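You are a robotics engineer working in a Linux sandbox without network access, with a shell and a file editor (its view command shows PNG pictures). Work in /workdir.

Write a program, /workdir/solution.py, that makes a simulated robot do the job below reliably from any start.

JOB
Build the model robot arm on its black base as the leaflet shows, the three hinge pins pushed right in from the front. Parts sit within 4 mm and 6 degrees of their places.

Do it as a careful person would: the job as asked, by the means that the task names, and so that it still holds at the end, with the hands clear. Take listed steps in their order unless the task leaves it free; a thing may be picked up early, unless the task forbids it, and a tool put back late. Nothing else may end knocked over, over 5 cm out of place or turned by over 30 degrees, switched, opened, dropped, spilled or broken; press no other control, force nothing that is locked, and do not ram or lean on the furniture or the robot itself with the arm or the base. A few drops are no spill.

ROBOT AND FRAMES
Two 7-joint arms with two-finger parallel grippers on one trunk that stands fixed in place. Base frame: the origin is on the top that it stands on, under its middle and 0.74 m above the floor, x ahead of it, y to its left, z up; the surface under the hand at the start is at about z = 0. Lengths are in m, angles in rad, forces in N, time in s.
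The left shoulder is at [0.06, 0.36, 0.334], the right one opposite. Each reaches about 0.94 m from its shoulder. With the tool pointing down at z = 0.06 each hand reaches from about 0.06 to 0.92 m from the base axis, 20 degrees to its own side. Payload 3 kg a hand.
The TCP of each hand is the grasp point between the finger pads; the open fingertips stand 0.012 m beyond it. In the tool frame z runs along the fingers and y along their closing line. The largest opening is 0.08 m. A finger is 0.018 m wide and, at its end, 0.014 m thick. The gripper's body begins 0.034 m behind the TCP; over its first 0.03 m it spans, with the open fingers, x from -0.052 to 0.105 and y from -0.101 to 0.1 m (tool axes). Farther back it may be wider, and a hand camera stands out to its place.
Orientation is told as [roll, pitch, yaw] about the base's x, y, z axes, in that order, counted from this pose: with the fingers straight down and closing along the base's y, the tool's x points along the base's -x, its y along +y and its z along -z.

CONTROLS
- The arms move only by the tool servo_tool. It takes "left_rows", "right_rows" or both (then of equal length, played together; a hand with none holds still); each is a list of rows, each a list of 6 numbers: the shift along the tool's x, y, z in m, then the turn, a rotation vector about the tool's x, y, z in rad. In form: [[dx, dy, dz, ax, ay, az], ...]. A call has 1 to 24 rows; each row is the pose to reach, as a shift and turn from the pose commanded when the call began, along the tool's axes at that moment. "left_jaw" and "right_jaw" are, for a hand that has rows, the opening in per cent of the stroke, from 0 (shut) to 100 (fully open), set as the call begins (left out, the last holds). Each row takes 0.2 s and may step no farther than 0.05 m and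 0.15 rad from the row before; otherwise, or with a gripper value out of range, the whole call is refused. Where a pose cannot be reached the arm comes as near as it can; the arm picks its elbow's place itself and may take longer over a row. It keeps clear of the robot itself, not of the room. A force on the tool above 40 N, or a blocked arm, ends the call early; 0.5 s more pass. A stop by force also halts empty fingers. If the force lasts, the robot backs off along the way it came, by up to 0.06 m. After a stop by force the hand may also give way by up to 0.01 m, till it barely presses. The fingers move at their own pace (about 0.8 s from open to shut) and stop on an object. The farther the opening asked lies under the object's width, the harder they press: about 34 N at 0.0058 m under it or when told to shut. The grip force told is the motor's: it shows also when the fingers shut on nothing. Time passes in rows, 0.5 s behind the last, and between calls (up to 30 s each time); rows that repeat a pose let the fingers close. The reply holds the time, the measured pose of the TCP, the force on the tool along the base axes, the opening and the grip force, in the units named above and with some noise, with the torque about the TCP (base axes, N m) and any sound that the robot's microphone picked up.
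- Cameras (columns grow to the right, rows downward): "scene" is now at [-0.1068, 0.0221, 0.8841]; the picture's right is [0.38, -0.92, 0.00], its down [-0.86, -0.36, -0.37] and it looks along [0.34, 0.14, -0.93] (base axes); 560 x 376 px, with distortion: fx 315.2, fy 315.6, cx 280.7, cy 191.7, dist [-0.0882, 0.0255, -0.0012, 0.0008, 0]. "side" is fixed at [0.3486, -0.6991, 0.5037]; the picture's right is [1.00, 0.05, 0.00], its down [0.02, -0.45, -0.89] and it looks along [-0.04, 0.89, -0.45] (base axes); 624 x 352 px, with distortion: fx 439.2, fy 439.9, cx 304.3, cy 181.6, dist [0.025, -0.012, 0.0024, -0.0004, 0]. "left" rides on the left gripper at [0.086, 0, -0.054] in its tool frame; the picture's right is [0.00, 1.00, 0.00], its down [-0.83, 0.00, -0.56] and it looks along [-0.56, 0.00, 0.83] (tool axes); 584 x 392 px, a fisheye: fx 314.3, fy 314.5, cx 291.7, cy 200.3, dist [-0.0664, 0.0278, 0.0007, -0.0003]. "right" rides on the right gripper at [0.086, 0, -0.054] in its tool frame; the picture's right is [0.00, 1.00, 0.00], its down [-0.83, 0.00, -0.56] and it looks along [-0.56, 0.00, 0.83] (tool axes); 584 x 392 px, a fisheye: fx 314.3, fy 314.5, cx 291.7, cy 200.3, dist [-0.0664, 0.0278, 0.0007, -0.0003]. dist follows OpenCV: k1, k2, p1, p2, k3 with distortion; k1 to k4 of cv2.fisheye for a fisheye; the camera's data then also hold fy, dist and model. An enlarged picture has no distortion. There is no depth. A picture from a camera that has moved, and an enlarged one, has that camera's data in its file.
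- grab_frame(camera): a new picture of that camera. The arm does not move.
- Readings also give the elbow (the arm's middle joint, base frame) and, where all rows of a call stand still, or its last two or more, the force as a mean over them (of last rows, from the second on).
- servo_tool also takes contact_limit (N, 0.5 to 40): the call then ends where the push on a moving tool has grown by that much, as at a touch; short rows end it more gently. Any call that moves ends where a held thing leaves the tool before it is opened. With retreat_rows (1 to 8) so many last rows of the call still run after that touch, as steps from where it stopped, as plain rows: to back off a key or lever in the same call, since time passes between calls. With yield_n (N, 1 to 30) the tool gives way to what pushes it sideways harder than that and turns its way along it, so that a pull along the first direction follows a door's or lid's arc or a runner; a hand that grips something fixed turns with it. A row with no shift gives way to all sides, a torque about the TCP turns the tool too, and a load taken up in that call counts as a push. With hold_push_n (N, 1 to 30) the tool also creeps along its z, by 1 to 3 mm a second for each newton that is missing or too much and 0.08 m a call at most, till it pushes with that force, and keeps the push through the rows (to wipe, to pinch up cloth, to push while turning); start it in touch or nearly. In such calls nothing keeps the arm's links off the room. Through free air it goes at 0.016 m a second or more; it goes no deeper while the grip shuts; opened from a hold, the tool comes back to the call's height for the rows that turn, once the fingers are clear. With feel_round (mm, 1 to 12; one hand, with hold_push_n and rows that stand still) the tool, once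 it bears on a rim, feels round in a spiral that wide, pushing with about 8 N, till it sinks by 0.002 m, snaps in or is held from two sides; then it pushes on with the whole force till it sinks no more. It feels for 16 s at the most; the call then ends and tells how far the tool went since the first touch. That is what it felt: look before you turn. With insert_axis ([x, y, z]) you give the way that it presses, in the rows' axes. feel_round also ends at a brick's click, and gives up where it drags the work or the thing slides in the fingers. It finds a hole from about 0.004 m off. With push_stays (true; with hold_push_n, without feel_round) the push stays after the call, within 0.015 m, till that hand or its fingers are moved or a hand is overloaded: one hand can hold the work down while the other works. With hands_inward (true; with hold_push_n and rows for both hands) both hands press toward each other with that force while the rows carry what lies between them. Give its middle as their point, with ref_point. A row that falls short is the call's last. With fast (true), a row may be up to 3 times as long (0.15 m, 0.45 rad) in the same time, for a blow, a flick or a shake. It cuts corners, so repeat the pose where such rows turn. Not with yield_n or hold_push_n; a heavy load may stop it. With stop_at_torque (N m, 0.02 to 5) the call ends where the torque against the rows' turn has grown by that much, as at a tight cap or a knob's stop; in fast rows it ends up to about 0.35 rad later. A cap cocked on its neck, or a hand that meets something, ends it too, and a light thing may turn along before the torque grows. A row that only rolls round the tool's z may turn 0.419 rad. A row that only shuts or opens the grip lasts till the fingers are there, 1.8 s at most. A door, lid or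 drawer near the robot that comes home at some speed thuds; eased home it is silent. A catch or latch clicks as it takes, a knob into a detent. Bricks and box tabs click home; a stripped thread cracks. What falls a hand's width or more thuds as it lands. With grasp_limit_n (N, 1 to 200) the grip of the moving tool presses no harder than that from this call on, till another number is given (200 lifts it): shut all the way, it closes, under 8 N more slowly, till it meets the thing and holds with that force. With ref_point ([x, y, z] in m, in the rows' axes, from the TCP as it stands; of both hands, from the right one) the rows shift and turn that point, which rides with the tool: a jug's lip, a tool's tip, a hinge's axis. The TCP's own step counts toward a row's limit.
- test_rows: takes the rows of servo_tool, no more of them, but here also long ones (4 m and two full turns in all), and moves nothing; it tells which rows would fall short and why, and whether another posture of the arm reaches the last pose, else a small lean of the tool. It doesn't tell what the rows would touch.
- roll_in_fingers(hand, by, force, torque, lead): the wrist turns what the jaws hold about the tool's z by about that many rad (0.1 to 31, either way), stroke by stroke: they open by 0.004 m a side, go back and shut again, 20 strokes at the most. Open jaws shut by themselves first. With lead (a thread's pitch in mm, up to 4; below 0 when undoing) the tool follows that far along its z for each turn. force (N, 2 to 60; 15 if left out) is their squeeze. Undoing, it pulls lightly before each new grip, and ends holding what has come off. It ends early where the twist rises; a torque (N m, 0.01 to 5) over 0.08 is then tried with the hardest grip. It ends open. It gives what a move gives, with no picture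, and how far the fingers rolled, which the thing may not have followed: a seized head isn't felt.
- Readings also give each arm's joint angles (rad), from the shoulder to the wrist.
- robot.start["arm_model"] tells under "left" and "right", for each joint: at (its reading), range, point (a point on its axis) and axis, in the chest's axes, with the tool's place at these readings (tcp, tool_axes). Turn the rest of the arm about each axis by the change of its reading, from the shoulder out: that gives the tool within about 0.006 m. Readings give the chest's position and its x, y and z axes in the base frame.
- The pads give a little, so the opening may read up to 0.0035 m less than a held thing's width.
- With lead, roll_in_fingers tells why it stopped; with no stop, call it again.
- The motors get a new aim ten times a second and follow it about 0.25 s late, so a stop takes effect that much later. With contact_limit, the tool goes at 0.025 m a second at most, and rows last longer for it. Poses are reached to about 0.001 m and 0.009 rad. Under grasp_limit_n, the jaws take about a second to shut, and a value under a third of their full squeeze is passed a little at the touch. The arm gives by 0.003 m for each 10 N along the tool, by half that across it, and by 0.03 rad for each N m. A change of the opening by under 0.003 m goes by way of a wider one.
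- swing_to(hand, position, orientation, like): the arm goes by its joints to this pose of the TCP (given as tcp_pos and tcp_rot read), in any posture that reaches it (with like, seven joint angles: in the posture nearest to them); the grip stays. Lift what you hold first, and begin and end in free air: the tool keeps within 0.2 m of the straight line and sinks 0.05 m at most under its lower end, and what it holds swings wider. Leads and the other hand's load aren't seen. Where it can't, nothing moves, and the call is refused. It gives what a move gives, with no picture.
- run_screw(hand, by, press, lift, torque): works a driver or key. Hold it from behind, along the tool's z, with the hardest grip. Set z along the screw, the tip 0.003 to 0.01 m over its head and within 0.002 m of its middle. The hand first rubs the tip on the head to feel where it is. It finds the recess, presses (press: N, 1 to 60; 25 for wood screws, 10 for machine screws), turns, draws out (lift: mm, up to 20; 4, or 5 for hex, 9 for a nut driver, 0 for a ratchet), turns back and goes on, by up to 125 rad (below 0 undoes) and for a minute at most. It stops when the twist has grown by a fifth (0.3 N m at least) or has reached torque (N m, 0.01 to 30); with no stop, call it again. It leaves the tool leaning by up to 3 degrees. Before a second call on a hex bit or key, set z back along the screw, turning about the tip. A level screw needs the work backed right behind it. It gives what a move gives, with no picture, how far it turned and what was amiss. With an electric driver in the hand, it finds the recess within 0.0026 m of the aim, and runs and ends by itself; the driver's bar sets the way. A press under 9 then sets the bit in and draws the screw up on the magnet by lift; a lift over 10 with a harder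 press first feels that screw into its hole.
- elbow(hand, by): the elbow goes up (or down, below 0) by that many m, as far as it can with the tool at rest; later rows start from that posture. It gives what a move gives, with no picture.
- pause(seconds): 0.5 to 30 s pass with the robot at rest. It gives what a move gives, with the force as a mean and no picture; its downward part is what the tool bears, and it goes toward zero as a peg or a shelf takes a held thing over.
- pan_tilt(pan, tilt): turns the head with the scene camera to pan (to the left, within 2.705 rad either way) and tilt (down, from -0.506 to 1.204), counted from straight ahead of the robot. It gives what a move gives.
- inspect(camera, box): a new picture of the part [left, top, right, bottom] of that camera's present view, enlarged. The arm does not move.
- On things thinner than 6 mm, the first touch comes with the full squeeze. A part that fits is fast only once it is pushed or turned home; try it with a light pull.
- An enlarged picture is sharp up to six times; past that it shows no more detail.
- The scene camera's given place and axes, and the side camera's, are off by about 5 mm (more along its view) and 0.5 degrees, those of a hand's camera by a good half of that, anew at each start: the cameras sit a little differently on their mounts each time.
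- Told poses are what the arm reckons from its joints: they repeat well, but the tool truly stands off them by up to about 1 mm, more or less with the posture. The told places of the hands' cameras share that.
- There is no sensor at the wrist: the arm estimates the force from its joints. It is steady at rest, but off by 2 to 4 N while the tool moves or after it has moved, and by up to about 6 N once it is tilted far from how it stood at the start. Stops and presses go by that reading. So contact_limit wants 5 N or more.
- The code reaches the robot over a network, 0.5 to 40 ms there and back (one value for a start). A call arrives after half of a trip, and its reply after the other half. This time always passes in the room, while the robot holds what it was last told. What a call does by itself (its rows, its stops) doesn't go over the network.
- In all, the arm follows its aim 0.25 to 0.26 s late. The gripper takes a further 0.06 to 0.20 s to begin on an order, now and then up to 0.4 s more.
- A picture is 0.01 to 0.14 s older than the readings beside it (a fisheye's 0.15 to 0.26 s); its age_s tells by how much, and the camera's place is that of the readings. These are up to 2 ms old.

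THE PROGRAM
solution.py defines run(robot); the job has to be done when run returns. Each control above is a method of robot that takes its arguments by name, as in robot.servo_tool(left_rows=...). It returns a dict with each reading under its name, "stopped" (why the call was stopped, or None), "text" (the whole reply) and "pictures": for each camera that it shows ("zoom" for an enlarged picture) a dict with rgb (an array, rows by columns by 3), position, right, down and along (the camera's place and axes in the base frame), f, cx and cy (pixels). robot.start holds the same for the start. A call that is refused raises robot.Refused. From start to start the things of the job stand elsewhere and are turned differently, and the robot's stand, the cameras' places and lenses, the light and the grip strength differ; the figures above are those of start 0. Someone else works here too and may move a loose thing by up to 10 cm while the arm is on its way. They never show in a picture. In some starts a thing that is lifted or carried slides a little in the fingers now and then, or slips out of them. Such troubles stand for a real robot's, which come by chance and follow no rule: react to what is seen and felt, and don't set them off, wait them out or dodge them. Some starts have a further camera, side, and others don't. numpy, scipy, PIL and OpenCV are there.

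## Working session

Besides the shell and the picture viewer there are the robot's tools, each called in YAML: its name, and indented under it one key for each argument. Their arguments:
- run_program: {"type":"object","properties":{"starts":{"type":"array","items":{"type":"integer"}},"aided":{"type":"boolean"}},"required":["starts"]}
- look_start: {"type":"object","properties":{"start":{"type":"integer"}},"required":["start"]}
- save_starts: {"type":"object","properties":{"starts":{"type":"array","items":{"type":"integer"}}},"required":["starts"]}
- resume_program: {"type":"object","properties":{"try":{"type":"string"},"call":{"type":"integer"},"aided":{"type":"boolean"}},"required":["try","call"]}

Start 0 reads:
time: 0.0
left_tcp_pos: [0.4572, 0.4404, 0.2606]
left_tcp_rot: [-0.002, 0.0, 0.0]
left_contact_force: [0.0, 0.0, 0.0]
left_wrist_torque: [0.0, 0.0, 0.0]
left_grip_width: 0.0799
left_grip_force: 0.0
left_joint angles: [-0.23, -0.332, 0.03, 2.625, 0.014, 0.85, -0.211]
left_elbow: [0.036, 0.3521, 0.66]
right_tcp_pos: [0.5685, -0.0226, 0.2853]
right_tcp_rot: [0.0, 0.0, -0.002]
right_contact_force: [0.0, 0.0, 0.0]
right_wrist_torque: [0.0, 0.0, 0.0]
right_grip_width: 0.0799
right_grip_force: 0.1
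right_joint angles: [0.501, 0.229, 0.091, 1.894, -0.024, 1.019, 0.602]
right_elbow: [0.1898, -0.2808, 0.6231]
chest position: [-0.0, -0.0, 0.3339]
chest axes: [[1.0, 0.0004, 0.0], [-0.0004, 1.0, 0.0], [0.0, 0.0, 1.0]]
head pan, tilt: [0.394, 1.196]
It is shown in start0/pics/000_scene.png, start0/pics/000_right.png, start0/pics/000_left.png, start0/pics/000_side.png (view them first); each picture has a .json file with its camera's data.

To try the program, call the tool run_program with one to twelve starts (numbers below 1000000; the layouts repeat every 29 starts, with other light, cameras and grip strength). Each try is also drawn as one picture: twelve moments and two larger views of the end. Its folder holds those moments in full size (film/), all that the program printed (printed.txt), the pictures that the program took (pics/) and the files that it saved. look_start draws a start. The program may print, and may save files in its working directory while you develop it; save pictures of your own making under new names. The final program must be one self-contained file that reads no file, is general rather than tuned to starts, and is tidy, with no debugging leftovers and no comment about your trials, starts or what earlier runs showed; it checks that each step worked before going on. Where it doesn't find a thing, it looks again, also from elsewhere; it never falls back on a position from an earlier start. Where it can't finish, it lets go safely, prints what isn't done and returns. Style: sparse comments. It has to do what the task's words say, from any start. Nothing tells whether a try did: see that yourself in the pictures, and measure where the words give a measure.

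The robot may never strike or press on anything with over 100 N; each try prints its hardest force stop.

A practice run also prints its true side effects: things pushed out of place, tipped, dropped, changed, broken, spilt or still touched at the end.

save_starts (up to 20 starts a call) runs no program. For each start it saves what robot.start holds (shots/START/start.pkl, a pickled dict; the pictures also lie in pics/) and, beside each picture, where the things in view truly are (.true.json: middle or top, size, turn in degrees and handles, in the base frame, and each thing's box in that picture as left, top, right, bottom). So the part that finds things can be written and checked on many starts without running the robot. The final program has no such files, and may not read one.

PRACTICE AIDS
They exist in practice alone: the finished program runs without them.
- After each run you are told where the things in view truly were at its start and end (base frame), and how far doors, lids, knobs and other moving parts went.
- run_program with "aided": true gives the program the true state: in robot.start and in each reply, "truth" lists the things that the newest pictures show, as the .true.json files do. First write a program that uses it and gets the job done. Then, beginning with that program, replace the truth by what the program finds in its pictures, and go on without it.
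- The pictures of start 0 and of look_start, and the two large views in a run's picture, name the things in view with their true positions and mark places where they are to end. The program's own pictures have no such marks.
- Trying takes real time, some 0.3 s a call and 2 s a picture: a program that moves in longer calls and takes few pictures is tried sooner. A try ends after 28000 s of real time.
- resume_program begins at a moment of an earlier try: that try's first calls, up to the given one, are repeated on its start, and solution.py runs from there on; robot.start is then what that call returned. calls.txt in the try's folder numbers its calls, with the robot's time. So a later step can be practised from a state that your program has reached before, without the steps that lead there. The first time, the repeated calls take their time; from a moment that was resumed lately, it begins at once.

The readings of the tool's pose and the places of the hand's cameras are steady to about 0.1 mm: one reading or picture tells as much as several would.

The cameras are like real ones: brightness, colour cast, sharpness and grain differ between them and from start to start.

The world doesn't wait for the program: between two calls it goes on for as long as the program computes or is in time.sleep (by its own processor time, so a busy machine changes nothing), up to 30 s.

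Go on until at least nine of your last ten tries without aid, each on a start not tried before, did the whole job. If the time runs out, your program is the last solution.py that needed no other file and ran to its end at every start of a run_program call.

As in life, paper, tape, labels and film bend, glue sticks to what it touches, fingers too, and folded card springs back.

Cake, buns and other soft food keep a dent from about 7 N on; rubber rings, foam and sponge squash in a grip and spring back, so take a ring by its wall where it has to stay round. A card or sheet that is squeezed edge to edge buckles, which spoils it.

```bash
cd /workdir; ls -laR . | head -60; cat start0/pics/*.json; nproc; free -g; python3 -V
```

```text
.:
total 16
drwxr-xr-x  4 agent agent 4096 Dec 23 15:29 .
drwxr-xr-x 22 root  root  4096 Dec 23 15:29 ..
drwxr-xr-x  2 agent agent 4096 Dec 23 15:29 pics
drwxr-xr-x  3 agent agent 4096 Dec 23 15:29 start0

./pics:
total 8
drwxr-xr-x 2 agent agent 4096 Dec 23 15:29 .
drwxr-xr-x 4 agent agent 4096 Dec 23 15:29 ..

./start0:
total 12
drwxr-xr-x 3 agent agent 4096 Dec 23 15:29 .
drwxr-xr-x 4 agent agent 4096 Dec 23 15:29 ..
drwxr-xr-x 2 agent agent 4096 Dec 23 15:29 pics

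./start0/pics:
total 1364
drwxr-xr-x 2 agent agent   4096 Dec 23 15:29 .
drwxr-xr-x 3 agent agent   4096 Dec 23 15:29 ..
-rw-r--r-- 1 agent agent    273 Jan  1  1970 000_left.json
-rw-r--r-- 1 agent agent 347148 Jan  1  1970 000_left.png
-rw-r--r-- 1 agent agent    273 Jan  1  1970 000_right.json
-rw-r--r-- 1 agent agent 331669 Jan  1  1970 000_right.png
-rw-r--r-- 1 agent agent    278 Jan  1  1970 000_scene.json
-rw-r--r-- 1 agent agent 362579 Jan  1  1970 000_scene.png
-rw-r--r-- 1 agent agent    275 Jan  1  1970 000_side.json
-rw-r--r-- 1 agent agent 327063 Jan  1  1970 000_side.png
{"position": [0.3709, 0.4409, 0.3153], "right": [0.0015, 1.0, -0.0001], "down": [0.8279, -0.0013, 0.5609], "along": [0.5609, -0.001, -0.8279], "f": 314.3, "cx": 291.7, "cy": 200.3, "fy": 314.5, "dist": [-0.0664, 0.0278, 0.0007, -0.0003], "model": "fisheye", "age_s": 0.235}{"position": [0.4828, -0.0224, 0.3389], "right": [0.0012, 1.0, 0.0015], "down": [0.8274, -0.0019, 0.5616], "along": [0.5616, 0.0005, -0.8274], "f": 314.3, "cx": 291.7, "cy": 200.3, "fy": 314.5, "dist": [-0.0664, 0.0278, 0.0007, -0.0003], "model": "fisheye", "age_s": 0.214}{"position": [-0.1068, 0.0221, 0.8841], "right": [0.3844, -0.9232, 0.0], "down": [-0.8589, -0.3576, -0.3666], "along": [0.3384, 0.1409, -0.9304], "f": 315.2, "cx": 280.7, "cy": 191.7, "fy": 315.6, "dist": [-0.0882, 0.0255, -0.0012, 0.0008, 0], "model": "radial", "age_s": 0.045}{"position": [0.3486, -0.6991, 0.5037], "right": [0.9989, 0.0475, 0.0], "down": [0.0214, -0.4502, -0.8927], "along": [-0.0424, 0.8917, -0.4507], "f": 439.2, "cx": 304.3, "cy": 181.6, "fy": 439.9, "dist": [0.025, -0.012, 0.0024, -0.0004, 0], "model": "radial", "age_s": 0.109}2
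               total        used        free      shared  buff/cache   available
Mem:               3           0           3           0           0           3
Swap:              0           0           0
Python 3.13.15
```

View /workdir/start0/pics/000_scene.png

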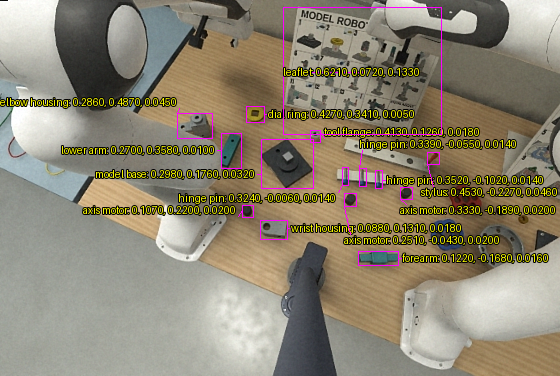

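View /workdir/start0/pics/000_right.png

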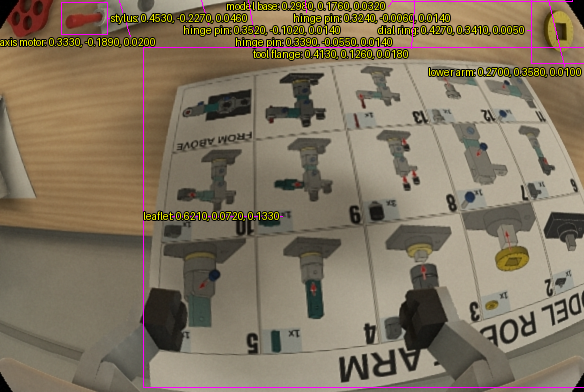

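View /workdir/start0/pics/000_left.png

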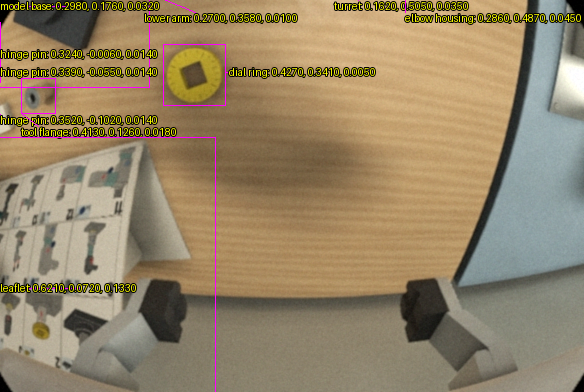

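View /workdir/start0/pics/000_side.png

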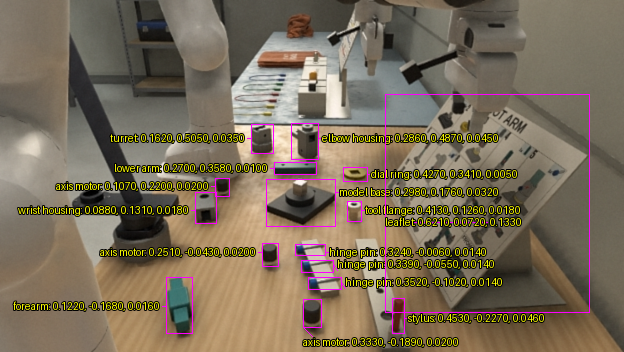

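save_starts:
  starts: [0,1,2,3,4,5,6,7,8,9,10,11,12,13,14,15,16,17,18,19]

```text
shots/0: start.pkl, pics/000_scene.true.json, pics/000_right.true.json, pics/000_left.true.json, pics/000_side.true.json
shots/1: start.pkl, pics/000_scene.true.json, pics/000_right.true.json, pics/000_left.true.json, pics/000_side.true.json
shots/2: start.pkl, pics/000_scene.true.json, pics/000_right.true.json, pics/000_left.true.json, pics/000_side.true.json
shots/3: start.pkl, pics/000_scene.true.json, pics/000_right.true.json, pics/000_left.true.json, pics/000_side.true.json
shots/4: start.pkl, pics/000_scene.true.json, pics/000_right.true.json, pics/000_left.true.json, pics/000_side.true.json
shots/5: start.pkl, pics/000_scene.true.json, pics/000_right.true.json, pics/000_left.true.json, pics/000_side.true.json
shots/6: start.pkl, pics/000_scene.true.json, pics/000_right.true.json, pics/000_left.true.json, pics/000_side.true.json
shots/7: start.pkl, pics/000_scene.true.json, pics/000_right.true.json, pics/000_left.true.json, pics/000_side.true.json
shots/8: start.pkl, pics/000_scene.true.json, pics/000_right.true.json, pics/000_left.true.json, pics/000_side.true.json
shots/9: start.pkl, pics/000_scene.true.json, pics/000_right.true.json, pics/000_left.true.json, pics/000_side.true.json
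shots/10: start.pkl, pics/000_scene.true.json, pics/000_right.true.json, pics/000_left.true.json, pics/000_side.true.json
shots/11: start.pkl, pics/000_scene.true.json, pics/000_right.true.json, pics/000_left.true.json, pics/000_side.true.json
shots/12: start.pkl, pics/000_scene.true.json, pics/000_right.true.json, pics/000_left.true.json, pics/000_side.true.json
shots/13: start.pkl, pics/000_scene.true.json, pics/000_right.true.json, pics/000_left.true.json, pics/000_side.true.json
shots/14: start.pkl, pics/000_scene.true.json, pics/000_right.true.json, pics/000_left.true.json, pics/000_side.true.json
shots/15: start.pkl, pics/000_scene.true.json, pics/000_right.true.json, pics/000_left.true.json, pics/000_side.true.json
shots/16: start.pkl, pics/000_scene.true.json, pics/000_right.true.json, pics/000_left.true.json, pics/000_side.true.json
shots/17: start.pkl, pics/000_scene.true.json, pics/000_right.true.json, pics/000_left.true.json, pics/000_side.true.json
shots/18: start.pkl, pics/000_scene.true.json, pics/000_right.true.json, pics/000_left.true.json, pics/000_side.true.json
shots/19: start.pkl, pics/000_scene.true.json, pics/000_right.true.json, pics/000_left.true.json, pics/000_side.true.json
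```

```bash
cd /workdir; ls -R shots | head -40; cat shots/0/pics/*scene.true.json; python3 -c "
import pickle
d=pickle.load(open('shots/0/start.pkl','rb'))
for k,v in d.items():
    if k=='pictures':
        for c,p in v.items(): print(c,{a:(b if a!='rgb' else b.shape) for a,b in p.items()})
    else: print(k,':',v)
"; pip list 2>/dev/null
```

```text
shots:
0
1
10
11
12
13
14
15
16
17
18
19
2
3
4
5
6
7
8
9

shots/0:
pics
start.pkl

shots/0/pics:
000_left.json
000_left.png
000_left.true.json
000_right.json
000_right.png
000_right.true.json
000_scene.json
000_scene.png
000_scene.true.json
000_side.json
000_side.png
000_side.true.json

{"time_s": 0.0, "things": [{"name": "model base", "centre": [0.298, 0.176, 0.032], "size": [0.132, 0.1, 0.064], "yaw": -122.0, "tilt": 0, "foot_top_z": [0.0, 0.064], "box": [261, 139, 313, 188]}, {"name": "dial ring", "centre": [0.427, 0.341, 0.005], "size": [0.059, 0.059, 0.01], "yaw": -165.0, "tilt": 0, "foot_top_z": [0.0, 0.01], "box": [246, 106, 264, 122]}, {"name": "turret", "centre": [0.162, 0.505, 0.035], "size": [0.062, 0.062, 0.07], "yaw": 41.0, "tilt": 0, "foot_top_z": [0.0, 0.07]}, {"name": "lower arm", "centre": [0.27, 0.358, 0.01], "size": [0.036, 0.02, 0.11], "yaw": -86.0, "tilt": 90, "foot_top_z": [0.0, 0.02], "box": [221, 133, 241, 168]}, {"name": "elbow housing", "centre": [0.286, 0.487, 0.045], "size": [0.094, 0.04, 0.09], "yaw": -56.0, "tilt": 0, "foot_top_z": [0.0, 0.09], "box": [177, 113, 212, 138]}, {"name": "forearm", "centre": [0.122, -0.168, 0.016], "size": [0.106, 0.032, 0.032], "yaw": 112.0, "tilt": 0, "foot_top_z": [0.0, 0.032], "box": [358, 251, 398, 265]}, {"name": "wrist housing", "centre": [0.088, 0.131, 0.018], "size": [0.072, 0.04, 0.036], "yaw": 106.0, "tilt": 0, "foot_top_z": [0.0, 0.036], "box": [260,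 220, 287, 239]}, {"name": "hinge pin", "centre": [0.324, -0.006, 0.014], "size": [0.018, 0.018, 0.056], "yaw": -74.0, "tilt": 90, "foot_top_z": [0.004, 0.024], "box": [342, 167, 348, 185]}, {"name": "hinge pin", "centre": [0.339, -0.055, 0.014], "size": [0.018, 0.018, 0.056], "yaw": -74.0, "tilt": 90, "foot_top_z": [0.004, 0.024], "box": [359, 168, 366, 186]}, {"name": "hinge pin", "centre": [0.352, -0.102, 0.014], "size": [0.018, 0.018, 0.056], "yaw": -74.0, "tilt": 90, "foot_top_z": [0.004, 0.024], "box": [375, 170, 382, 188]}, {"name": "axis motor", "centre": [0.333, -0.189, 0.02], "size": [0.028, 0.028, 0.04], "yaw": 30.0, "tilt": 0, "foot_top_z": [0.0, 0.04], "box": [400, 187, 412, 199]}, {"name": "axis motor", "centre": [0.107, 0.22, 0.02], "size": [0.028, 0.028, 0.04], "yaw": -47.0, "tilt": 0, "foot_top_z": [0.0, 0.04], "box": [242, 205, 253, 217]}, {"name": "axis motor", "centre": [0.251, -0.043, 0.02], "size": [0.028, 0.028, 0.04], "yaw": 31.0, "tilt": 0, "foot_top_z": [0.0, 0.04], "box": [344, 193, 356, 206]}, {"name": "tool flange", "centre": [0.413, 0.126, 0.018], "size": [0.03, 0.03, 0.036], "yaw": 53.0, "tilt": 0, "foot_top_z": [0.0, 0.036], "box": [310, 130, 320, 142]}, {"name": "stylus", "centre": [0.453, -0.227, 0.046], "size": [0.014, 0.014, 0.084], "yaw": -85.0, "tilt": 0, "foot_top_z": [0.004, 0.088], "box": [427, 152, 439, 164]}, {"name": "leaflet", "centre": [0.621, 0.072, 0.133], "size": [0.42, 0.193, 0.265], "yaw": -82.0, "tilt": 0, "foot_top_z": [0.0, 0.265], "box": [283, 7, 441, 134]}]}stopped : None
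text : time: 0.0
left_tcp_pos: [0.4572, 0.4404, 0.2606]
left_tcp_rot: [-0.002, 0.0, 0.0]
left_contact_force: [0.0, 0.0, 0.0]
left_wrist_torque: [0.0, 0.0, 0.0]
left_grip_width: 0.0799
left_grip_force: 0.0
left_joint angles: [-0.23, -0.332, 0.03, 2.625, 0.014, 0.85, -0.211]
left_elbow: [0.036, 0.3521, 0.66]
right_tcp_pos: [0.5685, -0.0226, 0.2853]
right_tcp_rot: [0.0, 0.0, -0.002]
right_contact_force: [0.0, 0.0, 0.0]
right_wrist_torque: [0.0, 0.0, 0.0]
right_grip_width: 0.0799
right_grip_force: 0.1
right_joint angles: [0.501, 0.229, 0.091, 1.894, -0.024, 1.019, 0.602]
right_elbow: [0.1898, -0.2808, 0.6231]
chest position: [-0.0, -0.0, 0.3339]
chest axes: [[1.0, 0.0004, 0.0], [-0.0004, 1.0, 0.0], [0.0, 0.0, 1.0]]
head pan, tilt: [0.394, 1.196]
time : 0.0
left_tcp_pos : [0.4572, 0.4404, 0.2606]
left_tcp_rot : [-0.002, 0.0, 0.0]
left_contact_force : [0.0, 0.0, 0.0]
left_wrist_torque : [0.0, 0.0, 0.0]
left_grip_width : 0.0799
left_grip_force : 0.0
left_joint angles : [-0.23, -0.332, 0.03, 2.625, 0.014, 0.85, -0.211]
left_elbow : [0.036, 0.3521, 0.66]
right_tcp_pos : [0.5685, -0.0226, 0.2853]
right_tcp_rot : [0.0, 0.0, -0.002]
right_contact_force : [0.0, 0.0, 0.0]
right_wrist_torque : [0.0, 0.0, 0.0]
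right_grip_width : 0.0799
right_grip_force : 0.1
right_joint angles : [0.501, 0.229, 0.091, 1.894, -0.024, 1.019, 0.602]
right_elbow : [0.1898, -0.2808, 0.6231]
chest position : [-0.0, -0.0, 0.3339]
chest axes : [[1.0, 0.0004, 0.0], [-0.0004, 1.0, 0.0], [0.0, 0.0, 1.0]]
head pan, tilt : [0.394, 1.196]
scene {'position': array([-0.1068,  0.0221,  0.8841]), 'right': array([ 0.3844, -0.9232,  0.    ]), 'down': array([-0.8589, -0.3576, -0.3666]), 'along': array([ 0.3384,  0.1409, -0.9304]), 'f': 315.2, 'cx': 280.7, 'cy': 191.7, 'fy': 315.6, 'dist': array([-0.0882,  0.0255, -0.0012,  0.0008,  0.    ]), 'model': 'radial', 'age_s': 0.045, 'rgb': (376, 560, 3)}
right {'position': array([ 0.4828, -0.0224,  0.3389]), 'right': array([0.0012, 1.    , 0.0015]), 'down': array([ 0.8274, -0.0019,  0.5616]), 'along': array([ 5.616e-01,  5.000e-04, -8.274e-01]), 'f': 314.3, 'cx': 291.7, 'cy': 200.3, 'fy': 314.5, 'dist': array([-0.0664,  0.0278,  0.0007, -0.0003]), 'model': 'fisheye', 'age_s': 0.214, 'rgb': (392, 584, 3)}
left {'position': array([0.3709, 0.4409, 0.3153]), 'right': array([ 1.5e-03,  1.0e+00, -1.0e-04]), 'down': array([ 0.8279, -0.0013,  0.5609]), 'along': array([ 0.5609, -0.001 , -0.8279]), 'f': 314.3, 'cx': 291.7, 'cy': 200.3, 'fy': 314.5, 'dist': array([-0.0664,  0.0278,  0.0007, -0.0003]), 'model': 'fisheye', 'age_s': 0.235, 'rgb': (392, 584, 3)}
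side {'position': array([ 0.3486, -0.6991,  0.5037]), 'right': array([0.9989, 0.0475, 0.    ]), 'down': array([ 0.0214, -0.4502, -0.8927]), 'along': array([-0.0424,  0.8917, -0.4507]), 'f': 439.2, 'cx': 304.3, 'cy': 181.6, 'fy': 439.9, 'dist': array([ 0.025 , -0.012 ,  0.0024, -0.0004,  0.    ]), 'model': 'radial', 'age_s': 0.109, 'rgb': (352, 624, 3)}
arm_model : {'left': {'at': [-0.22969, -0.33214, 0.03037, 2.6248, 0.01449, 0.84945, -0.21171], 'range': [[-2.86234, 2.86234], [-1.72788, 1.72788], [-2.86234, 2.86234], [0.10472, 3.03687], [-2.86234, 2.86234], [-0.57596, 3.12414], [-3.64774, 2.07694]], 'point': [[0.06, 0.36, 0.0], [0.06, 0.36, 0.0], [-0.0403, 0.3365, 0.2988], [0.0361, 0.3518, 0.3257], [0.3716, 0.4221, 0.1338], [0.3716, 0.4221, 0.1338], [0.4576, 0.4404, 0.0267]], 'axis': [[0.0, 0.0, -1.0], [-0.2277, 0.9737, 0.0], [0.3175, 0.0743, -0.9453], [-0.1996, 0.9798, 0.0099], [-0.7341, -0.1562, 0.6609], [-0.209, 0.9779, -0.001], [0.0005, 0.0011, 1.0]], 'slides': [False, False, False, False, False, False, False], 'tcp': [0.4575, 0.4403, -0.0733], 'tool_axes': [[-1.0, 0.0012, 0.0005], [0.0012, 1.0, -0.0011], [-0.0005, -0.0011, -1.0]]}, 'right': {'at': [0.50004, 0.22899, 0.09093, 1.89403, -0.02356, 1.01892, 0.60231], 'range': [[-2.86234, 2.86234], [-1.72788, 1.72788], [-2.86234, 2.86234], [0.10472, 3.03687], [-2.86234, 2.86234], [-0.57596, 3.12414], [-3.64774, 2.07694]], 'point': [[0.06, -0.36, 0.0], [0.06, -0.36, 0.0], [0.123, -0.3256, 0.3078], [0.1896, -0.2807, 0.2891], [0.4961, -0.0728, 0.1583], [0.4961, -0.0728, 0.1583], [0.5687, -0.023, 0.0513]], 'axis': [[0.0, 0.0, 1.0], [-0.4795, 0.8776, 0.0], [0.1993, 0.1089, 0.9739], [-0.5551, 0.8315, 0.0206], [0.7025, 0.4819, -0.5237], [-0.5655, 0.8248, 0.0005], [0.0002, 0.0008, -1.0]], 'slides': [False, False, False, False, False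, False, False], 'tcp': [0.5687, -0.0229, -0.0487], 'tool_axes': [[-1.0, 0.0013, -0.0002], [0.0013, 1.0, 0.0008], [0.0002, 0.0008, -1.0]]}}
```

save_starts:
  starts: [20,21,22,23,24,25,26,27,28,29,30,31,32,33,34,35,36,37,38,39]

```text
shots/20: start.pkl, pics/000_scene.true.json, pics/000_right.true.json, pics/000_left.true.json, pics/000_side.true.json
shots/21: start.pkl, pics/000_scene.true.json, pics/000_right.true.json, pics/000_left.true.json, pics/000_side.true.json
shots/22: start.pkl, pics/000_scene.true.json, pics/000_right.true.json, pics/000_left.true.json, pics/000_side.true.json
shots/23: start.pkl, pics/000_scene.true.json, pics/000_right.true.json, pics/000_left.true.json, pics/000_side.true.json
shots/24: start.pkl, pics/000_scene.true.json, pics/000_right.true.json, pics/000_left.true.json, pics/000_side.true.json
shots/25: start.pkl, pics/000_scene.true.json, pics/000_right.true.json, pics/000_left.true.json, pics/000_side.true.json
shots/26: start.pkl, pics/000_scene.true.json, pics/000_right.true.json, pics/000_left.true.json, pics/000_side.true.json
shots/27: start.pkl, pics/000_scene.true.json, pics/000_right.true.json, pics/000_left.true.json, pics/000_side.true.json
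shots/28: start.pkl, pics/000_scene.true.json, pics/000_right.true.json, pics/000_left.true.json, pics/000_side.true.json
shots/29: start.pkl, pics/000_scene.true.json, pics/000_right.true.json, pics/000_left.true.json, pics/000_side.true.json
shots/30: start.pkl, pics/000_scene.true.json, pics/000_right.true.json, pics/000_left.true.json, pics/000_side.true.json
shots/31: start.pkl, pics/000_scene.true.json, pics/000_right.true.json, pics/000_left.true.json, pics/000_side.true.json
shots/32: start.pkl, pics/000_scene.true.json, pics/000_right.true.json, pics/000_left.true.json, pics/000_side.true.json
shots/33: start.pkl, pics/000_scene.true.json, pics/000_right.true.json, pics/000_left.true.json, pics/000_side.true.json
shots/34: start.pkl, pics/000_scene.true.json, pics/000_right.true.json, pics/000_left.true.json, pics/000_side.true.json
shots/35: start.pkl, pics/000_scene.true.json, pics/000_right.true.json, pics/000_left.true.json, pics/000_side.true.json
shots/36: start.pkl, pics/000_scene.true.json, pics/000_right.true.json, pics/000_left.true.json, pics/000_side.true.json
shots/37: start.pkl, pics/000_scene.true.json, pics/000_right.true.json, pics/000_left.true.json, pics/000_side.true.json
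shots/38: start.pkl, pics/000_scene.true.json, pics/000_right.true.json, pics/000_left.true.json, pics/000_side.true.json
shots/39: start.pkl, pics/000_scene.true.json, pics/000_right.true.json, pics/000_left.true.json, pics/000_side.true.json
```

```bash
cd /workdir; cat > solution.py <<'E'
import numpy as np
def run(robot):
    r=robot.pan_tilt(pan=0.1,tilt=0.85)
    r=robot.grab_frame(camera="scene")
    print(r['text'])
    print({k:(v if k!='rgb' else v.shape) for k,v in r['pictures']['scene'].items()})
    r=robot.inspect(camera="right",box=[140,40,584,392])
    print(r['text'])
    print({k:(v if k!='rgb' else v.shape) for k,v in r['pictures']['zoom'].items()})
    print(robot.start.get('truth'))
    print([m for m in dir(robot) if not m.startswith('__')])
E
python3 - <<'E'
from PIL import Image
import numpy as np
for k in range(0,3):
    ims=[Image.open(f'/workdir/shots/{i}/pics/000_scene.png') for i in range(k*6,k*6+6)]
    W=Image.new('RGB',(560*3,376*2))
    for j,im in enumerate(ims): W.paste(im,(560*(j%3),376*(j//3)))
    W.save(f'/workdir/pics/sc{k}.png')
E
```

```text
(no output)
```

run_program:
  starts: [0]
  aided: true

```text
start 0: the program ran to its end; ended at 1 s after 3 calls; force stops 0; side effects: none; picture: runs/003_start0/film.png
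truly, at the start (base frame, m): model base middle [0.298, 0.176, 0.032], turned -122.0 degrees; dial ring middle [0.427, 0.341, 0.005], turned -165.0 degrees; turret middle [0.162, 0.505, 0.035], turned 41.0 degrees; lower arm middle [0.27, 0.358, 0.01], turned -86.0 degrees; elbow housing middle [0.286, 0.487, 0.045], turned -56.0 degrees; forearm middle [0.122, -0.168, 0.016], turned 112.0 degrees; wrist housing middle [0.088, 0.131, 0.018], turned 106.0 degrees; hinge pin middle [0.324, -0.006, 0.014], turned -74.0 degrees; hinge pin middle [0.339, -0.055, 0.014], turned -74.0 degrees; hinge pin middle [0.352, -0.102, 0.014], turned -74.0 degrees; axis motor middle [0.333, -0.189, 0.02], turned 30.0 degrees; axis motor middle [0.107, 0.22, 0.02], turned -47.0 degrees; axis motor middle [0.251, -0.043, 0.02], turned 31.0 degrees; tool flange middle [0.413, 0.126, 0.018], turned 53.0 degrees; stylus middle [0.453, -0.227, 0.046], turned -85.0 degrees; leaflet middle [0.621, 0.072, 0.133], turned -82.0 degrees
truly, at the end (base frame, m): model base middle [0.298, 0.176, 0.032], turned -122.0 degrees; dial ring middle [0.427, 0.341, 0.005], turned -165.0 degrees; turret middle [0.162, 0.505, 0.035], turned 41.0 degrees; lower arm middle [0.27, 0.358, 0.01], turned -86.0 degrees; elbow housing middle [0.286, 0.487, 0.045], turned -56.0 degrees; forearm middle [0.122, -0.168, 0.016], turned 112.0 degrees; wrist housing middle [0.088, 0.131, 0.018], turned 106.0 degrees; hinge pin middle [0.324, -0.006, 0.014], turned -74.0 degrees; hinge pin middle [0.339, -0.055, 0.014], turned -74.0 degrees; hinge pin middle [0.352, -0.102, 0.014], turned -74.0 degrees; axis motor middle [0.333, -0.189, 0.02], turned 30.0 degrees; axis motor middle [0.107, 0.22, 0.02], turned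 -47.0 degrees; axis motor middle [0.251, -0.043, 0.02], turned 31.0 degrees; tool flange middle [0.413, 0.126, 0.018], turned 53.0 degrees; stylus middle [0.453, -0.227, 0.046], turned -85.0 degrees; leaflet middle [0.621, 0.072, 0.133], turned -82.0 degrees
  0.3389]), 'right': array([0.0012, 1.    , 0.0015]), 'down': array([ 0.8274, -0.0019,  0.5616]), 'along': array([ 5.616e-01,  5.000e-04, -8.274e-01]), 'f': 188.6, 'cx': 179.4, 'cy': 179.4, 'age_s': 0.207, 'rgb': (584, 584, 3)}
[{'name': 'model base', 'centre': [0.298, 0.176, 0.032], 'size': [0.132, 0.1, 0.064], 'yaw': -122.0, 'tilt': 0, 'foot_top_z': [0.0, 0.064]}, {'name': 'dial ring', 'centre': [0.427, 0.341, 0.005], 'size': [0.059, 0.059, 0.01], 'yaw': -165.0, 'tilt': 0, 'foot_top_z': [0.0, 0.01]}, {'name': 'turret', 'centre': [0.162, 0.505, 0.035], 'size': [0.062, 0.062, 0.07], 'yaw': 41.0, 'tilt': 0, 'foot_top_z': [0.0, 0.07]}, {'name': 'lower arm', 'centre': [0.27, 0.358, 0.01], 'size': [0.036, 0.02, 0.11], 'yaw': -86.0, 'tilt': 90, 'foot_top_z': [0.0, 0.02]}, {'name': 'elbow housing', 'centre': [0.286, 0.487, 0.045], 'size': [0.094, 0.04, 0.09], 'yaw': -56.0, 'tilt': 0, 'foot_top_z': [0.0, 0.09]}, {'name': 'forearm', 'centre': [0.122, -0.168, 0.016], 'size': [0.106, 0.032, 0.032], 'yaw': 112.0, 'tilt': 0, 'foot_top_z': [0.0, 0.032]}, {'name': 'wrist housing', 'centre': [0.088, 0.131, 0.018], 'size': [0.072, 0.04, 0.036], 'yaw': 106.0, 'tilt': 0, 'foot_top_z': [0.0, 0.036]}, {'name': 'hinge pin', 'centre': [0.324, -0.006, 0.014], 'size': [0.018, 0.018, 0.056], 'yaw': -74.0, 'tilt': 90, 'foot_top_z': [0.004, 0.024]}, {'name': 'hinge pin', 'centre': [0.339, -0.055, 0.014], 'size': [0.018, 0.018, 0.056], 'yaw': -74.0, 'tilt': 90, 'foot_top_z': [0.004, 0.024]}, {'name': 'hinge pin', 'centre': [0.352, -0.102, 0.014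], 'size': [0.018, 0.018, 0.056], 'yaw': -74.0, 'tilt': 90, 'foot_top_z': [0.004, 0.024]}, {'name': 'axis motor', 'centre': [0.333, -0.189, 0.02], 'size': [0.028, 0.028, 0.04], 'yaw': 30.0, 'tilt': 0, 'foot_top_z': [0.0, 0.04]}, {'name': 'axis motor', 'centre': [0.107, 0.22, 0.02], 'size': [0.028, 0.028, 0.04], 'yaw': -47.0, 'tilt': 0, 'foot_top_z': [0.0, 0.04]}, {'name': 'axis motor', 'centre': [0.251, -0.043, 0.02], 'size': [0.028, 0.028, 0.04], 'yaw': 31.0, 'tilt': 0, 'foot_top_z': [0.0, 0.04]}, {'name': 'tool flange', 'centre': [0.413, 0.126, 0.018], 'size': [0.03, 0.03, 0.036], 'yaw': 53.0, 'tilt': 0, 'foot_top_z': [0.0, 0.036]}, {'name': 'stylus', 'centre': [0.453, -0.227, 0.046], 'size': [0.014, 0.014, 0.084], 'yaw': -85.0, 'tilt': 0, 'foot_top_z': [0.004, 0.088]}, {'name': 'leaflet', 'centre': [0.621, 0.072, 0.133], 'size': [0.42, 0.193, 0.265], 'yaw': -82.0, 'tilt': 0, 'foot_top_z': [0.0, 0.265]}]
['Refused', '_answer', '_n', 'start']
```

View /workdir/pics/sc0.png

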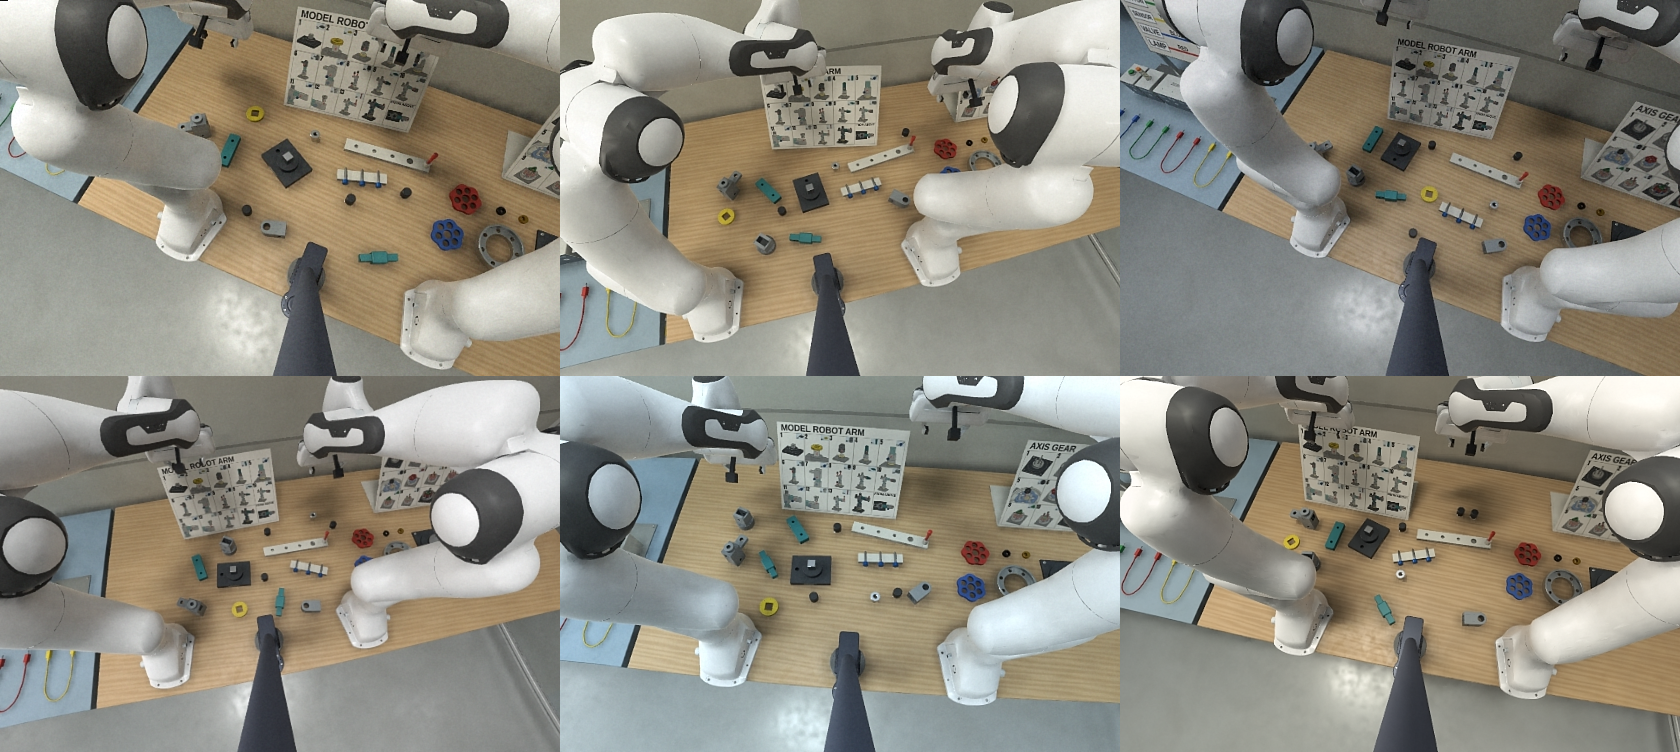

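```bash
cd /workdir; cat runs/003_start0/printed.txt | head -50; ls runs/003_start0 runs/003_start0/pics; cat runs/003_start0/calls.txt; cat > truth.py <<'E'
import json,glob,pickle
def things(s):
    out=[]
    for f in sorted(glob.glob(f'/workdir/shots/{s}/pics/*.true.json')):
        for t in json.load(open(f))['things']:
            if not any(o['name']==t['name'] and o['centre']==t['centre'] for o in out): out.append(t)
    return out
if __name__=='__main__':
    for s in range(40):
        T=things(s); d=pickle.load(open(f'/workdir/shots/{s}/start.pkl','rb'))
        print(s,len(T),'side' in d['pictures'],d['left_tcp_pos'],d['right_tcp_pos'],[ (t['name'][:6],t['centre'][:2],t['yaw']) for t in T if t['name'] in('model base','leaflet','stylus')], [t['yaw'] for t in T if t['name']=='hinge pin'][:1])
    import numpy as np, collections
    D=collections.defaultdict(list)
    for s in range(40):
        for t in things(s): D[t['name']].append(t['centre']+t['size']+[t['tilt'],t['yaw']])
    np.set_printoptions(precision=3,suppress=True,linewidth=200)
    for k,v in D.items():
        v=np.array(v); print(k,len(v)); print('  ',v.min(0)); print('  ',v.max(0))
E
python3 truth.py
```

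```text
taken
{'position': array([-0.0798,  0.008 ,  0.9083]), 'right': array([ 0.0987, -0.9951,  0.    ]), 'down': array([-0.7469, -0.0741, -0.6608]), 'along': array([ 0.6576,  0.0652, -0.7505]), 'f': 315.2, 'cx': 280.7, 'cy': 191.7, 'fy': 315.6, 'dist': array([-0.0882,  0.0255, -0.0012,  0.0008,  0.    ]), 'model': 'radial', 'age_s': 0.022, 'rgb': (376, 560, 3)}
0.60 times; it has an f, cx and cy of its own
{'position': array([ 0.4828, -0.0224,  0.3389]), 'right': array([0.0012, 1.    , 0.0015]), 'down': array([ 0.8274, -0.0019,  0.5616]), 'along': array([ 5.616e-01,  5.000e-04, -8.274e-01]), 'f': 188.6, 'cx': 179.4, 'cy': 179.4, 'age_s': 0.207, 'rgb': (584, 584, 3)}
[{'name': 'model base', 'centre': [0.298, 0.176, 0.032], 'size': [0.132, 0.1, 0.064], 'yaw': -122.0, 'tilt': 0, 'foot_top_z': [0.0, 0.064]}, {'name': 'dial ring', 'centre': [0.427, 0.341, 0.005], 'size': [0.059, 0.059, 0.01], 'yaw': -165.0, 'tilt': 0, 'foot_top_z': [0.0, 0.01]}, {'name': 'turret', 'centre': [0.162, 0.505, 0.035], 'size': [0.062, 0.062, 0.07], 'yaw': 41.0, 'tilt': 0, 'foot_top_z': [0.0, 0.07]}, {'name': 'lower arm', 'centre': [0.27, 0.358, 0.01], 'size': [0.036, 0.02, 0.11], 'yaw': -86.0, 'tilt': 90, 'foot_top_z': [0.0, 0.02]}, {'name': 'elbow housing', 'centre': [0.286, 0.487, 0.045], 'size': [0.094, 0.04, 0.09], 'yaw': -56.0, 'tilt': 0, 'foot_top_z': [0.0, 0.09]}, {'name': 'forearm', 'centre': [0.122, -0.168, 0.016], 'size': [0.106, 0.032, 0.032], 'yaw': 112.0, 'tilt': 0, 'foot_top_z': [0.0, 0.032]}, {'name': 'wrist housing', 'centre': [0.088, 0.131, 0.018], 'size': [0.072, 0.04, 0.036], 'yaw': 106.0, 'tilt': 0, 'foot_top_z': [0.0, 0.036]}, {'name': 'hinge pin', 'centre': [0.324, -0.006, 0.014], 'size': [0.018, 0.018, 0.056], 'yaw': -74.0, 'tilt': 90, 'foot_top_z': [0.004, 0.024]}, {'name':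 'hinge pin', 'centre': [0.339, -0.055, 0.014], 'size': [0.018, 0.018, 0.056], 'yaw': -74.0, 'tilt': 90, 'foot_top_z': [0.004, 0.024]}, {'name': 'hinge pin', 'centre': [0.352, -0.102, 0.014], 'size': [0.018, 0.018, 0.056], 'yaw': -74.0, 'tilt': 90, 'foot_top_z': [0.004, 0.024]}, {'name': 'axis motor', 'centre': [0.333, -0.189, 0.02], 'size': [0.028, 0.028, 0.04], 'yaw': 30.0, 'tilt': 0, 'foot_top_z': [0.0, 0.04]}, {'name': 'axis motor', 'centre': [0.107, 0.22, 0.02], 'size': [0.028, 0.028, 0.04], 'yaw': -47.0, 'tilt': 0, 'foot_top_z': [0.0, 0.04]}, {'name': 'axis motor', 'centre': [0.251, -0.043, 0.02], 'size': [0.028, 0.028, 0.04], 'yaw': 31.0, 'tilt': 0, 'foot_top_z': [0.0, 0.04]}, {'name': 'tool flange', 'centre': [0.413, 0.126, 0.018], 'size': [0.03, 0.03, 0.036], 'yaw': 53.0, 'tilt': 0, 'foot_top_z': [0.0, 0.036]}, {'name': 'stylus', 'centre': [0.453, -0.227, 0.046], 'size': [0.014, 0.014, 0.084], 'yaw': -85.0, 'tilt': 0, 'foot_top_z': [0.004, 0.088]}, {'name': 'leaflet', 'centre': [0.621, 0.072, 0.133], 'size': [0.42, 0.193, 0.265], 'yaw': -82.0, 'tilt': 0, 'foot_top_z': [0.0, 0.265]}]
['Refused', '_answer', '_n', 'start']
runs/003_start0:
calls.txt
film
film.png
pics
printed.txt
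solution.py

runs/003_start0/pics:
000_left.json
000_left.png
000_right.json
000_right.png
000_scene.json
000_scene.png
000_side.json
000_side.png
002_scene.json
002_scene.png
003_zoom.json
003_zoom.png
1 1.3 s pan_tilt
2 1.3 s grab_frame
3 1.4 s inspect
0 16 True [0.4572, 0.4404, 0.2606] [0.5685, -0.0226, 0.2853] [('model ', [0.298, 0.176], -122.0), ('stylus', [0.453, -0.227], -85.0), ('leafle', [0.621, 0.072], -82.0)] [-74.0]
1 16 True [0.5799, -0.0292, 0.2729] [0.4327, -0.5148, 0.2678] [('model ', [0.326, -0.006], -173.0), ('stylus', [0.425, -0.423], -82.0), ('leafle', [0.605, -0.114], -101.0)] [-86.0]
2 16 True [0.6074, 0.3059, 0.3498] [0.6439, -0.2413, 0.352] [('model ', [0.377, 0.2], -9.0), ('stylus', [0.403, -0.24], -94.0), ('leafle', [0.622, 0.109], -83.0)] [-95.0]
3 16 True [0.5473, 0.162, 0.3355] [0.481, -0.2861, 0.2982] [('model ', [0.28, 0.094], -96.0), ('stylus', [0.355, -0.297], -90.0), ('leafle', [0.586, 0.083], -88.0)] [-113.0]
4 16 True [0.4988, 0.3327, 0.2452] [0.5958, -0.2244, 0.331] [('model ', [0.29, 0.138], -87.0), ('stylus', [0.419, -0.242], -101.0), ('leafle', [0.62, 0.062], -92.0)] [-88.0]
5 16 True [0.5593, 0.3733, 0.2783] [0.5554, -0.0712, 0.3035] [('model ', [0.354, 0.21], -19.0), ('stylus', [0.409, -0.218], -88.0), ('leafle', [0.563, 0.289], -93.0)] [-72.0]
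6 16 True [0.551, 0.3282, 0.3256] [0.5887, -0.0847, 0.3005] [('model ', [0.392, 0.197], -180.0), ('stylus', [0.415, -0.189], -90.0), ('leafle', [0.628, 0.215], -84.0)] [-90.0]
7 16 True [0.5474, 0.2256, 0.3544] [0.5117, -0.2533, 0.2661] [('model ', [0.315, 0.072], -79.0), ('stylus', [0.396, -0.309], -90.0)] [-70.0]
8 16 True [0.5133, 0.4343, 0.2716] [0.5571, -0.0555, 0.3257] [('model ', [0.328, 0.19], -80.0), ('stylus', [0.405, -0.247], -90.0), ('leafle', [0.631, 0.176], -87.0)] [-90.0]
9 16 True [0.6025, 0.2402, 0.3276] [0.6944, -0.3599, 0.2409] [('model ', [0.341, 0.09], -54.0), ('stylus', [0.394, -0.27], -89.0), ('leafle', [0.596, 0.151], -100.0)] [-88.0]
10 16 True [0.5551, 0.0759, 0.2584] [0.5232, -0.4458, 0.3442] [('model ', [0.332, 0.032], 177.0), ('stylus', [0.444, -0.354], -81.0), ('leafle', [0.585, 0.073], -89.0)] [-103.0]
11 16 True [0.4689, 0.2777, 0.3409] [0.5805, -0.2446, 0.3303] [('model ', [0.334, 0.09], -81.0), ('stylus', [0.399, -0.272], -91.0), ('leafle', [0.647, 0.14], -87.0)] [-88.0]
12 16 True [0.6144, 0.29, 0.2934] [0.5635, -0.2389, 0.263] [('model ', [0.3, 0.085], 0.0), ('stylus', [0.405, -0.297], -90.0), ('leafle', [0.641, 0.119], -93.0)] [-111.0]
13 16 True [0.5536, 0.0837, 0.3297] [0.519, -0.4411, 0.3515] [('model ', [0.268, 0.05], -115.0), ('stylus', [0.353, -0.343], -89.0), ('leafle', [0.566, 0.032], -93.0)] [-92.0]
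14 16 True [0.5438, 0.3712, 0.2638] [0.6106, -0.0722, 0.2648] [('model ', [0.316, 0.244], 51.0), ('stylus', [0.346, -0.14], -108.0), ('leafle', [0.57, 0.239], -92.0)] [-87.0]
15 16 True [0.4605, 0.4589, 0.246] [0.688, -0.0437, 0.3015] [('model ', [0.359, 0.243], -166.0), ('stylus', [0.402, -0.145], -90.0), ('leafle', [0.638, 0.182], -96.0)] [-110.0]
16 16 True [0.4711, 0.4255, 0.3341] [0.579, -0.0981, 0.2459] [('model ', [0.336, 0.219], -123.0), ('stylus', [0.402, -0.174], -91.0), ('leafle', [0.607, 0.108], -83.0)] [-86.0]
17 16 True [0.4414, 0.474, 0.3537] [0.6142, 0.0219, 0.3351] [('model ', [0.294, 0.408], -91.0), ('stylus', [0.421, 0.005], -86.0), ('leafle', [0.569, 0.43], -86.0)] [-97.0]
18 16 True [0.4949, 0.4401, 0.3509] [0.509, -0.1057, 0.2537] [('model ', [0.354, 0.236], -69.0), ('stylus', [0.418, -0.174], -89.0)] [-85.0]
19 16 True [0.5431, 0.3456, 0.2758] [0.6364, -0.254, 0.3468] [('model ', [0.319, 0.13], -80.0), ('stylus', [0.415, -0.268], -87.0), ('leafle', [0.637, 0.072], -82.0)] [-95.0]
20 16 True [0.5559, 0.0678, 0.3065] [0.5636, -0.3096, 0.2504] [('model ', [0.302, 0.118], -79.0), ('stylus', [0.425, -0.298], -95.0), ('leafle', [0.639, 0.137], -85.0)] [-92.0]
21 16 True [0.4641, 0.2249, 0.314] [0.5239, -0.2154, 0.2631] [('model ', [0.324, 0.134], 16.0), ('stylus', [0.405, -0.297], -90.0)] [-92.0]
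22 16 True [0.6013, 0.1326, 0.3085] [0.5277, -0.4509, 0.3189] [('model ', [0.304, -0.029], -80.0), ('stylus', [0.417, -0.428], -90.0), ('leafle', [0.621, -0.06], -87.0)] [-120.0]
23 16 True [0.5642, 0.1297, 0.3356] [0.4713, -0.3243, 0.3308] [('model ', [0.249, 0.067], 117.0), ('stylus', [0.413, -0.31], -83.0), ('leafle', [0.582, -0.032], -90.0)] [-81.0]
24 16 True [0.5145, 0.2611, 0.2687] [0.6946, -0.3599, 0.2683] [('model ', [0.319, 0.009], 92.0), ('stylus', [0.404, -0.368], -90.0), ('leafle', [0.642, 0.022], -83.0)] [-116.0]
25 16 True [0.466, 0.2541, 0.311] [0.593, -0.2005, 0.3468] [('model ', [0.332, 0.169], 130.0), ('stylus', [0.42, -0.232], -87.0), ('leafle', [0.601, 0.04], -79.0)] [-90.0]
26 16 True [0.5868, 0.3341, 0.26] [0.6055, -0.1887, 0.3286] [('model ', [0.328, 0.13], -100.0), ('stylus', [0.415, -0.318], -92.0), ('leafle', [0.634, 0.121], -88.0)] [-75.0]
27 16 True [0.4441, 0.3401, 0.3199] [0.6171, -0.0412, 0.3333] [('model ', [0.356, 0.174], 89.0), ('stylus', [0.405, -0.197], -90.0), ('leafle', [0.632, 0.095], -87.0)] [-99.0]
28 16 True [0.5228, 0.2198, 0.2631] [0.4983, -0.2455, 0.3089] [('model ', [0.315, 0.106], -90.0), ('stylus', [0.391, -0.323], -92.0), ('leafle', [0.622, 0.193], -102.0)] [-91.0]
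29 16 True [0.441, 0.4666, 0.3531] [0.5713, -0.0424, 0.2509] [('model ', [0.298, 0.175], -122.0), ('stylus', [0.453, -0.228], -85.0), ('leafle', [0.621, 0.071], -82.0)] [-74.0]
30 16 True [0.5499, 0.025, 0.2827] [0.3655, -0.4462, 0.3204] [('model ', [0.326, -0.006], -173.0), ('stylus', [0.425, -0.423], -82.0), ('leafle', [0.605, -0.114], -101.0)] [-86.0]
31 16 True [0.5433, 0.2499, 0.2612] [0.5336, -0.2178, 0.2663] [('model ', [0.377, 0.2], -9.0), ('stylus', [0.403, -0.24], -93.0), ('leafle', [0.622, 0.11], -83.0)] [-95.0]
32 16 True [0.5014, 0.2325, 0.2691] [0.5325, -0.2579, 0.3179] [('model ', [0.28, 0.094], -96.0), ('stylus', [0.355, -0.297], -90.0), ('leafle', [0.586, 0.083], -88.0)] [-113.0]
33 16 True [0.5689, 0.357, 0.2629] [0.567, -0.1705, 0.3503] [('model ', [0.29, 0.138], -87.0), ('stylus', [0.419, -0.242], -101.0), ('leafle', [0.62, 0.062], -92.0)] [-88.0]
34 16 True [0.5284, 0.2926, 0.2774] [0.5978, -0.0804, 0.2675] [('model ', [0.354, 0.21], -19.0), ('stylus', [0.409, -0.217], -88.0), ('leafle', [0.563, 0.289], -93.0)] [-72.0]
35 16 True [0.5187, 0.2987, 0.2592] [0.619, -0.1422, 0.3223] [('model ', [0.392, 0.197], -180.0), ('stylus', [0.415, -0.189], -90.0), ('leafle', [0.628, 0.215], -84.0)] [-90.0]
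36 16 True [0.5233, 0.2, 0.2548] [0.516, -0.168, 0.2893] [('model ', [0.315, 0.072], -79.0), ('stylus', [0.396, -0.309], -90.0), ('leafle', [0.649, 0.145], -86.0)] [-70.0]
37 16 True [0.5057, 0.442, 0.2469] [0.6483, -0.0345, 0.3017] [('model ', [0.328, 0.19], -80.0), ('stylus', [0.405, -0.247], -90.0), ('leafle', [0.631, 0.176], -87.0)] [-90.0]
38 16 True [0.5674, 0.1817, 0.3429] [0.6947, -0.3612, 0.241] [('model ', [0.341, 0.09], -54.0), ('stylus', [0.394, -0.27], -89.0), ('leafle', [0.596, 0.151], -100.0)] [-88.0]
39 16 True [0.5701, 0.0514, 0.3485] [0.4558, -0.3165, 0.25] [('model ', [0.332, 0.032], 177.0), ('stylus', [0.444, -0.354], -81.0)] [-103.0]
model base 40
   [   0.249   -0.029    0.032    0.132    0.1      0.064    0.    -180.   ]
   [  0.392   0.408   0.032   0.132   0.1     0.064   0.    177.   ]
dial ring 40
   [   0.101   -0.021    0.005    0.059    0.059    0.01     0.    -173.   ]
   [  0.479   0.609   0.005   0.059   0.059   0.01    0.    176.   ]
turret 40
   [   0.077    0.073    0.035    0.062    0.062    0.07     0.    -173.   ]
   [  0.464   0.547   0.035   0.062   0.062   0.07    0.    174.   ]
lower arm 40
   [   0.243    0.145    0.01     0.036    0.02     0.11    90.    -128.   ]
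   [  0.444   0.591   0.01    0.036   0.02    0.11   90.    -54.   ]
elbow housing 40
   [   0.129    0.022    0.02     0.094    0.04     0.09     0.    -177.   ]
   [  0.462   0.758   0.045   0.094   0.04    0.09   90.    161.   ]
forearm 40
   [   0.009   -0.365    0.016    0.106    0.032    0.032    0.    -160.   ]
   [  0.48    0.283   0.016   0.106   0.032   0.032   0.    175.   ]
wrist housing 40
   [   0.025   -0.38     0.018    0.072    0.04     0.036    0.    -163.   ]
   [  0.473   0.22    0.018   0.072   0.04    0.036   0.    164.   ]
hinge pin 120
   [   0.205   -0.293    0.014    0.018    0.018    0.056   90.    -120.   ]
   [  0.352   0.21    0.014   0.018   0.018   0.056  90.    -70.   ]
axis motor 120
   [   0.023   -0.428    0.014    0.028    0.028    0.04     0.    -177.   ]
   [  0.598   0.498   0.02    0.028   0.028   0.04   90.    179.   ]
tool flange 40
   [   0.149   -0.398    0.018    0.03     0.03     0.036    0.    -179.   ]
   [  0.521   0.2     0.018   0.03    0.03    0.036   0.    176.   ]
stylus 40
   [   0.346   -0.428    0.046    0.014    0.014    0.084    0.    -108.   ]
   [  0.453   0.005   0.046   0.014   0.014   0.084   0.    -81.   ]
leaflet 36
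   [   0.563   -0.114    0.133    0.42     0.193    0.265    0.    -102.   ]
   [  0.649   0.43    0.133   0.42    0.193   0.265   0.    -79.   ]
parts rack 4
   [  0.396  -0.233   0.018   0.27    0.04    0.036   0.    -90.   ]
   [  0.426  -0.052   0.018   0.27    0.04    0.036   0.    -81.   ]
```

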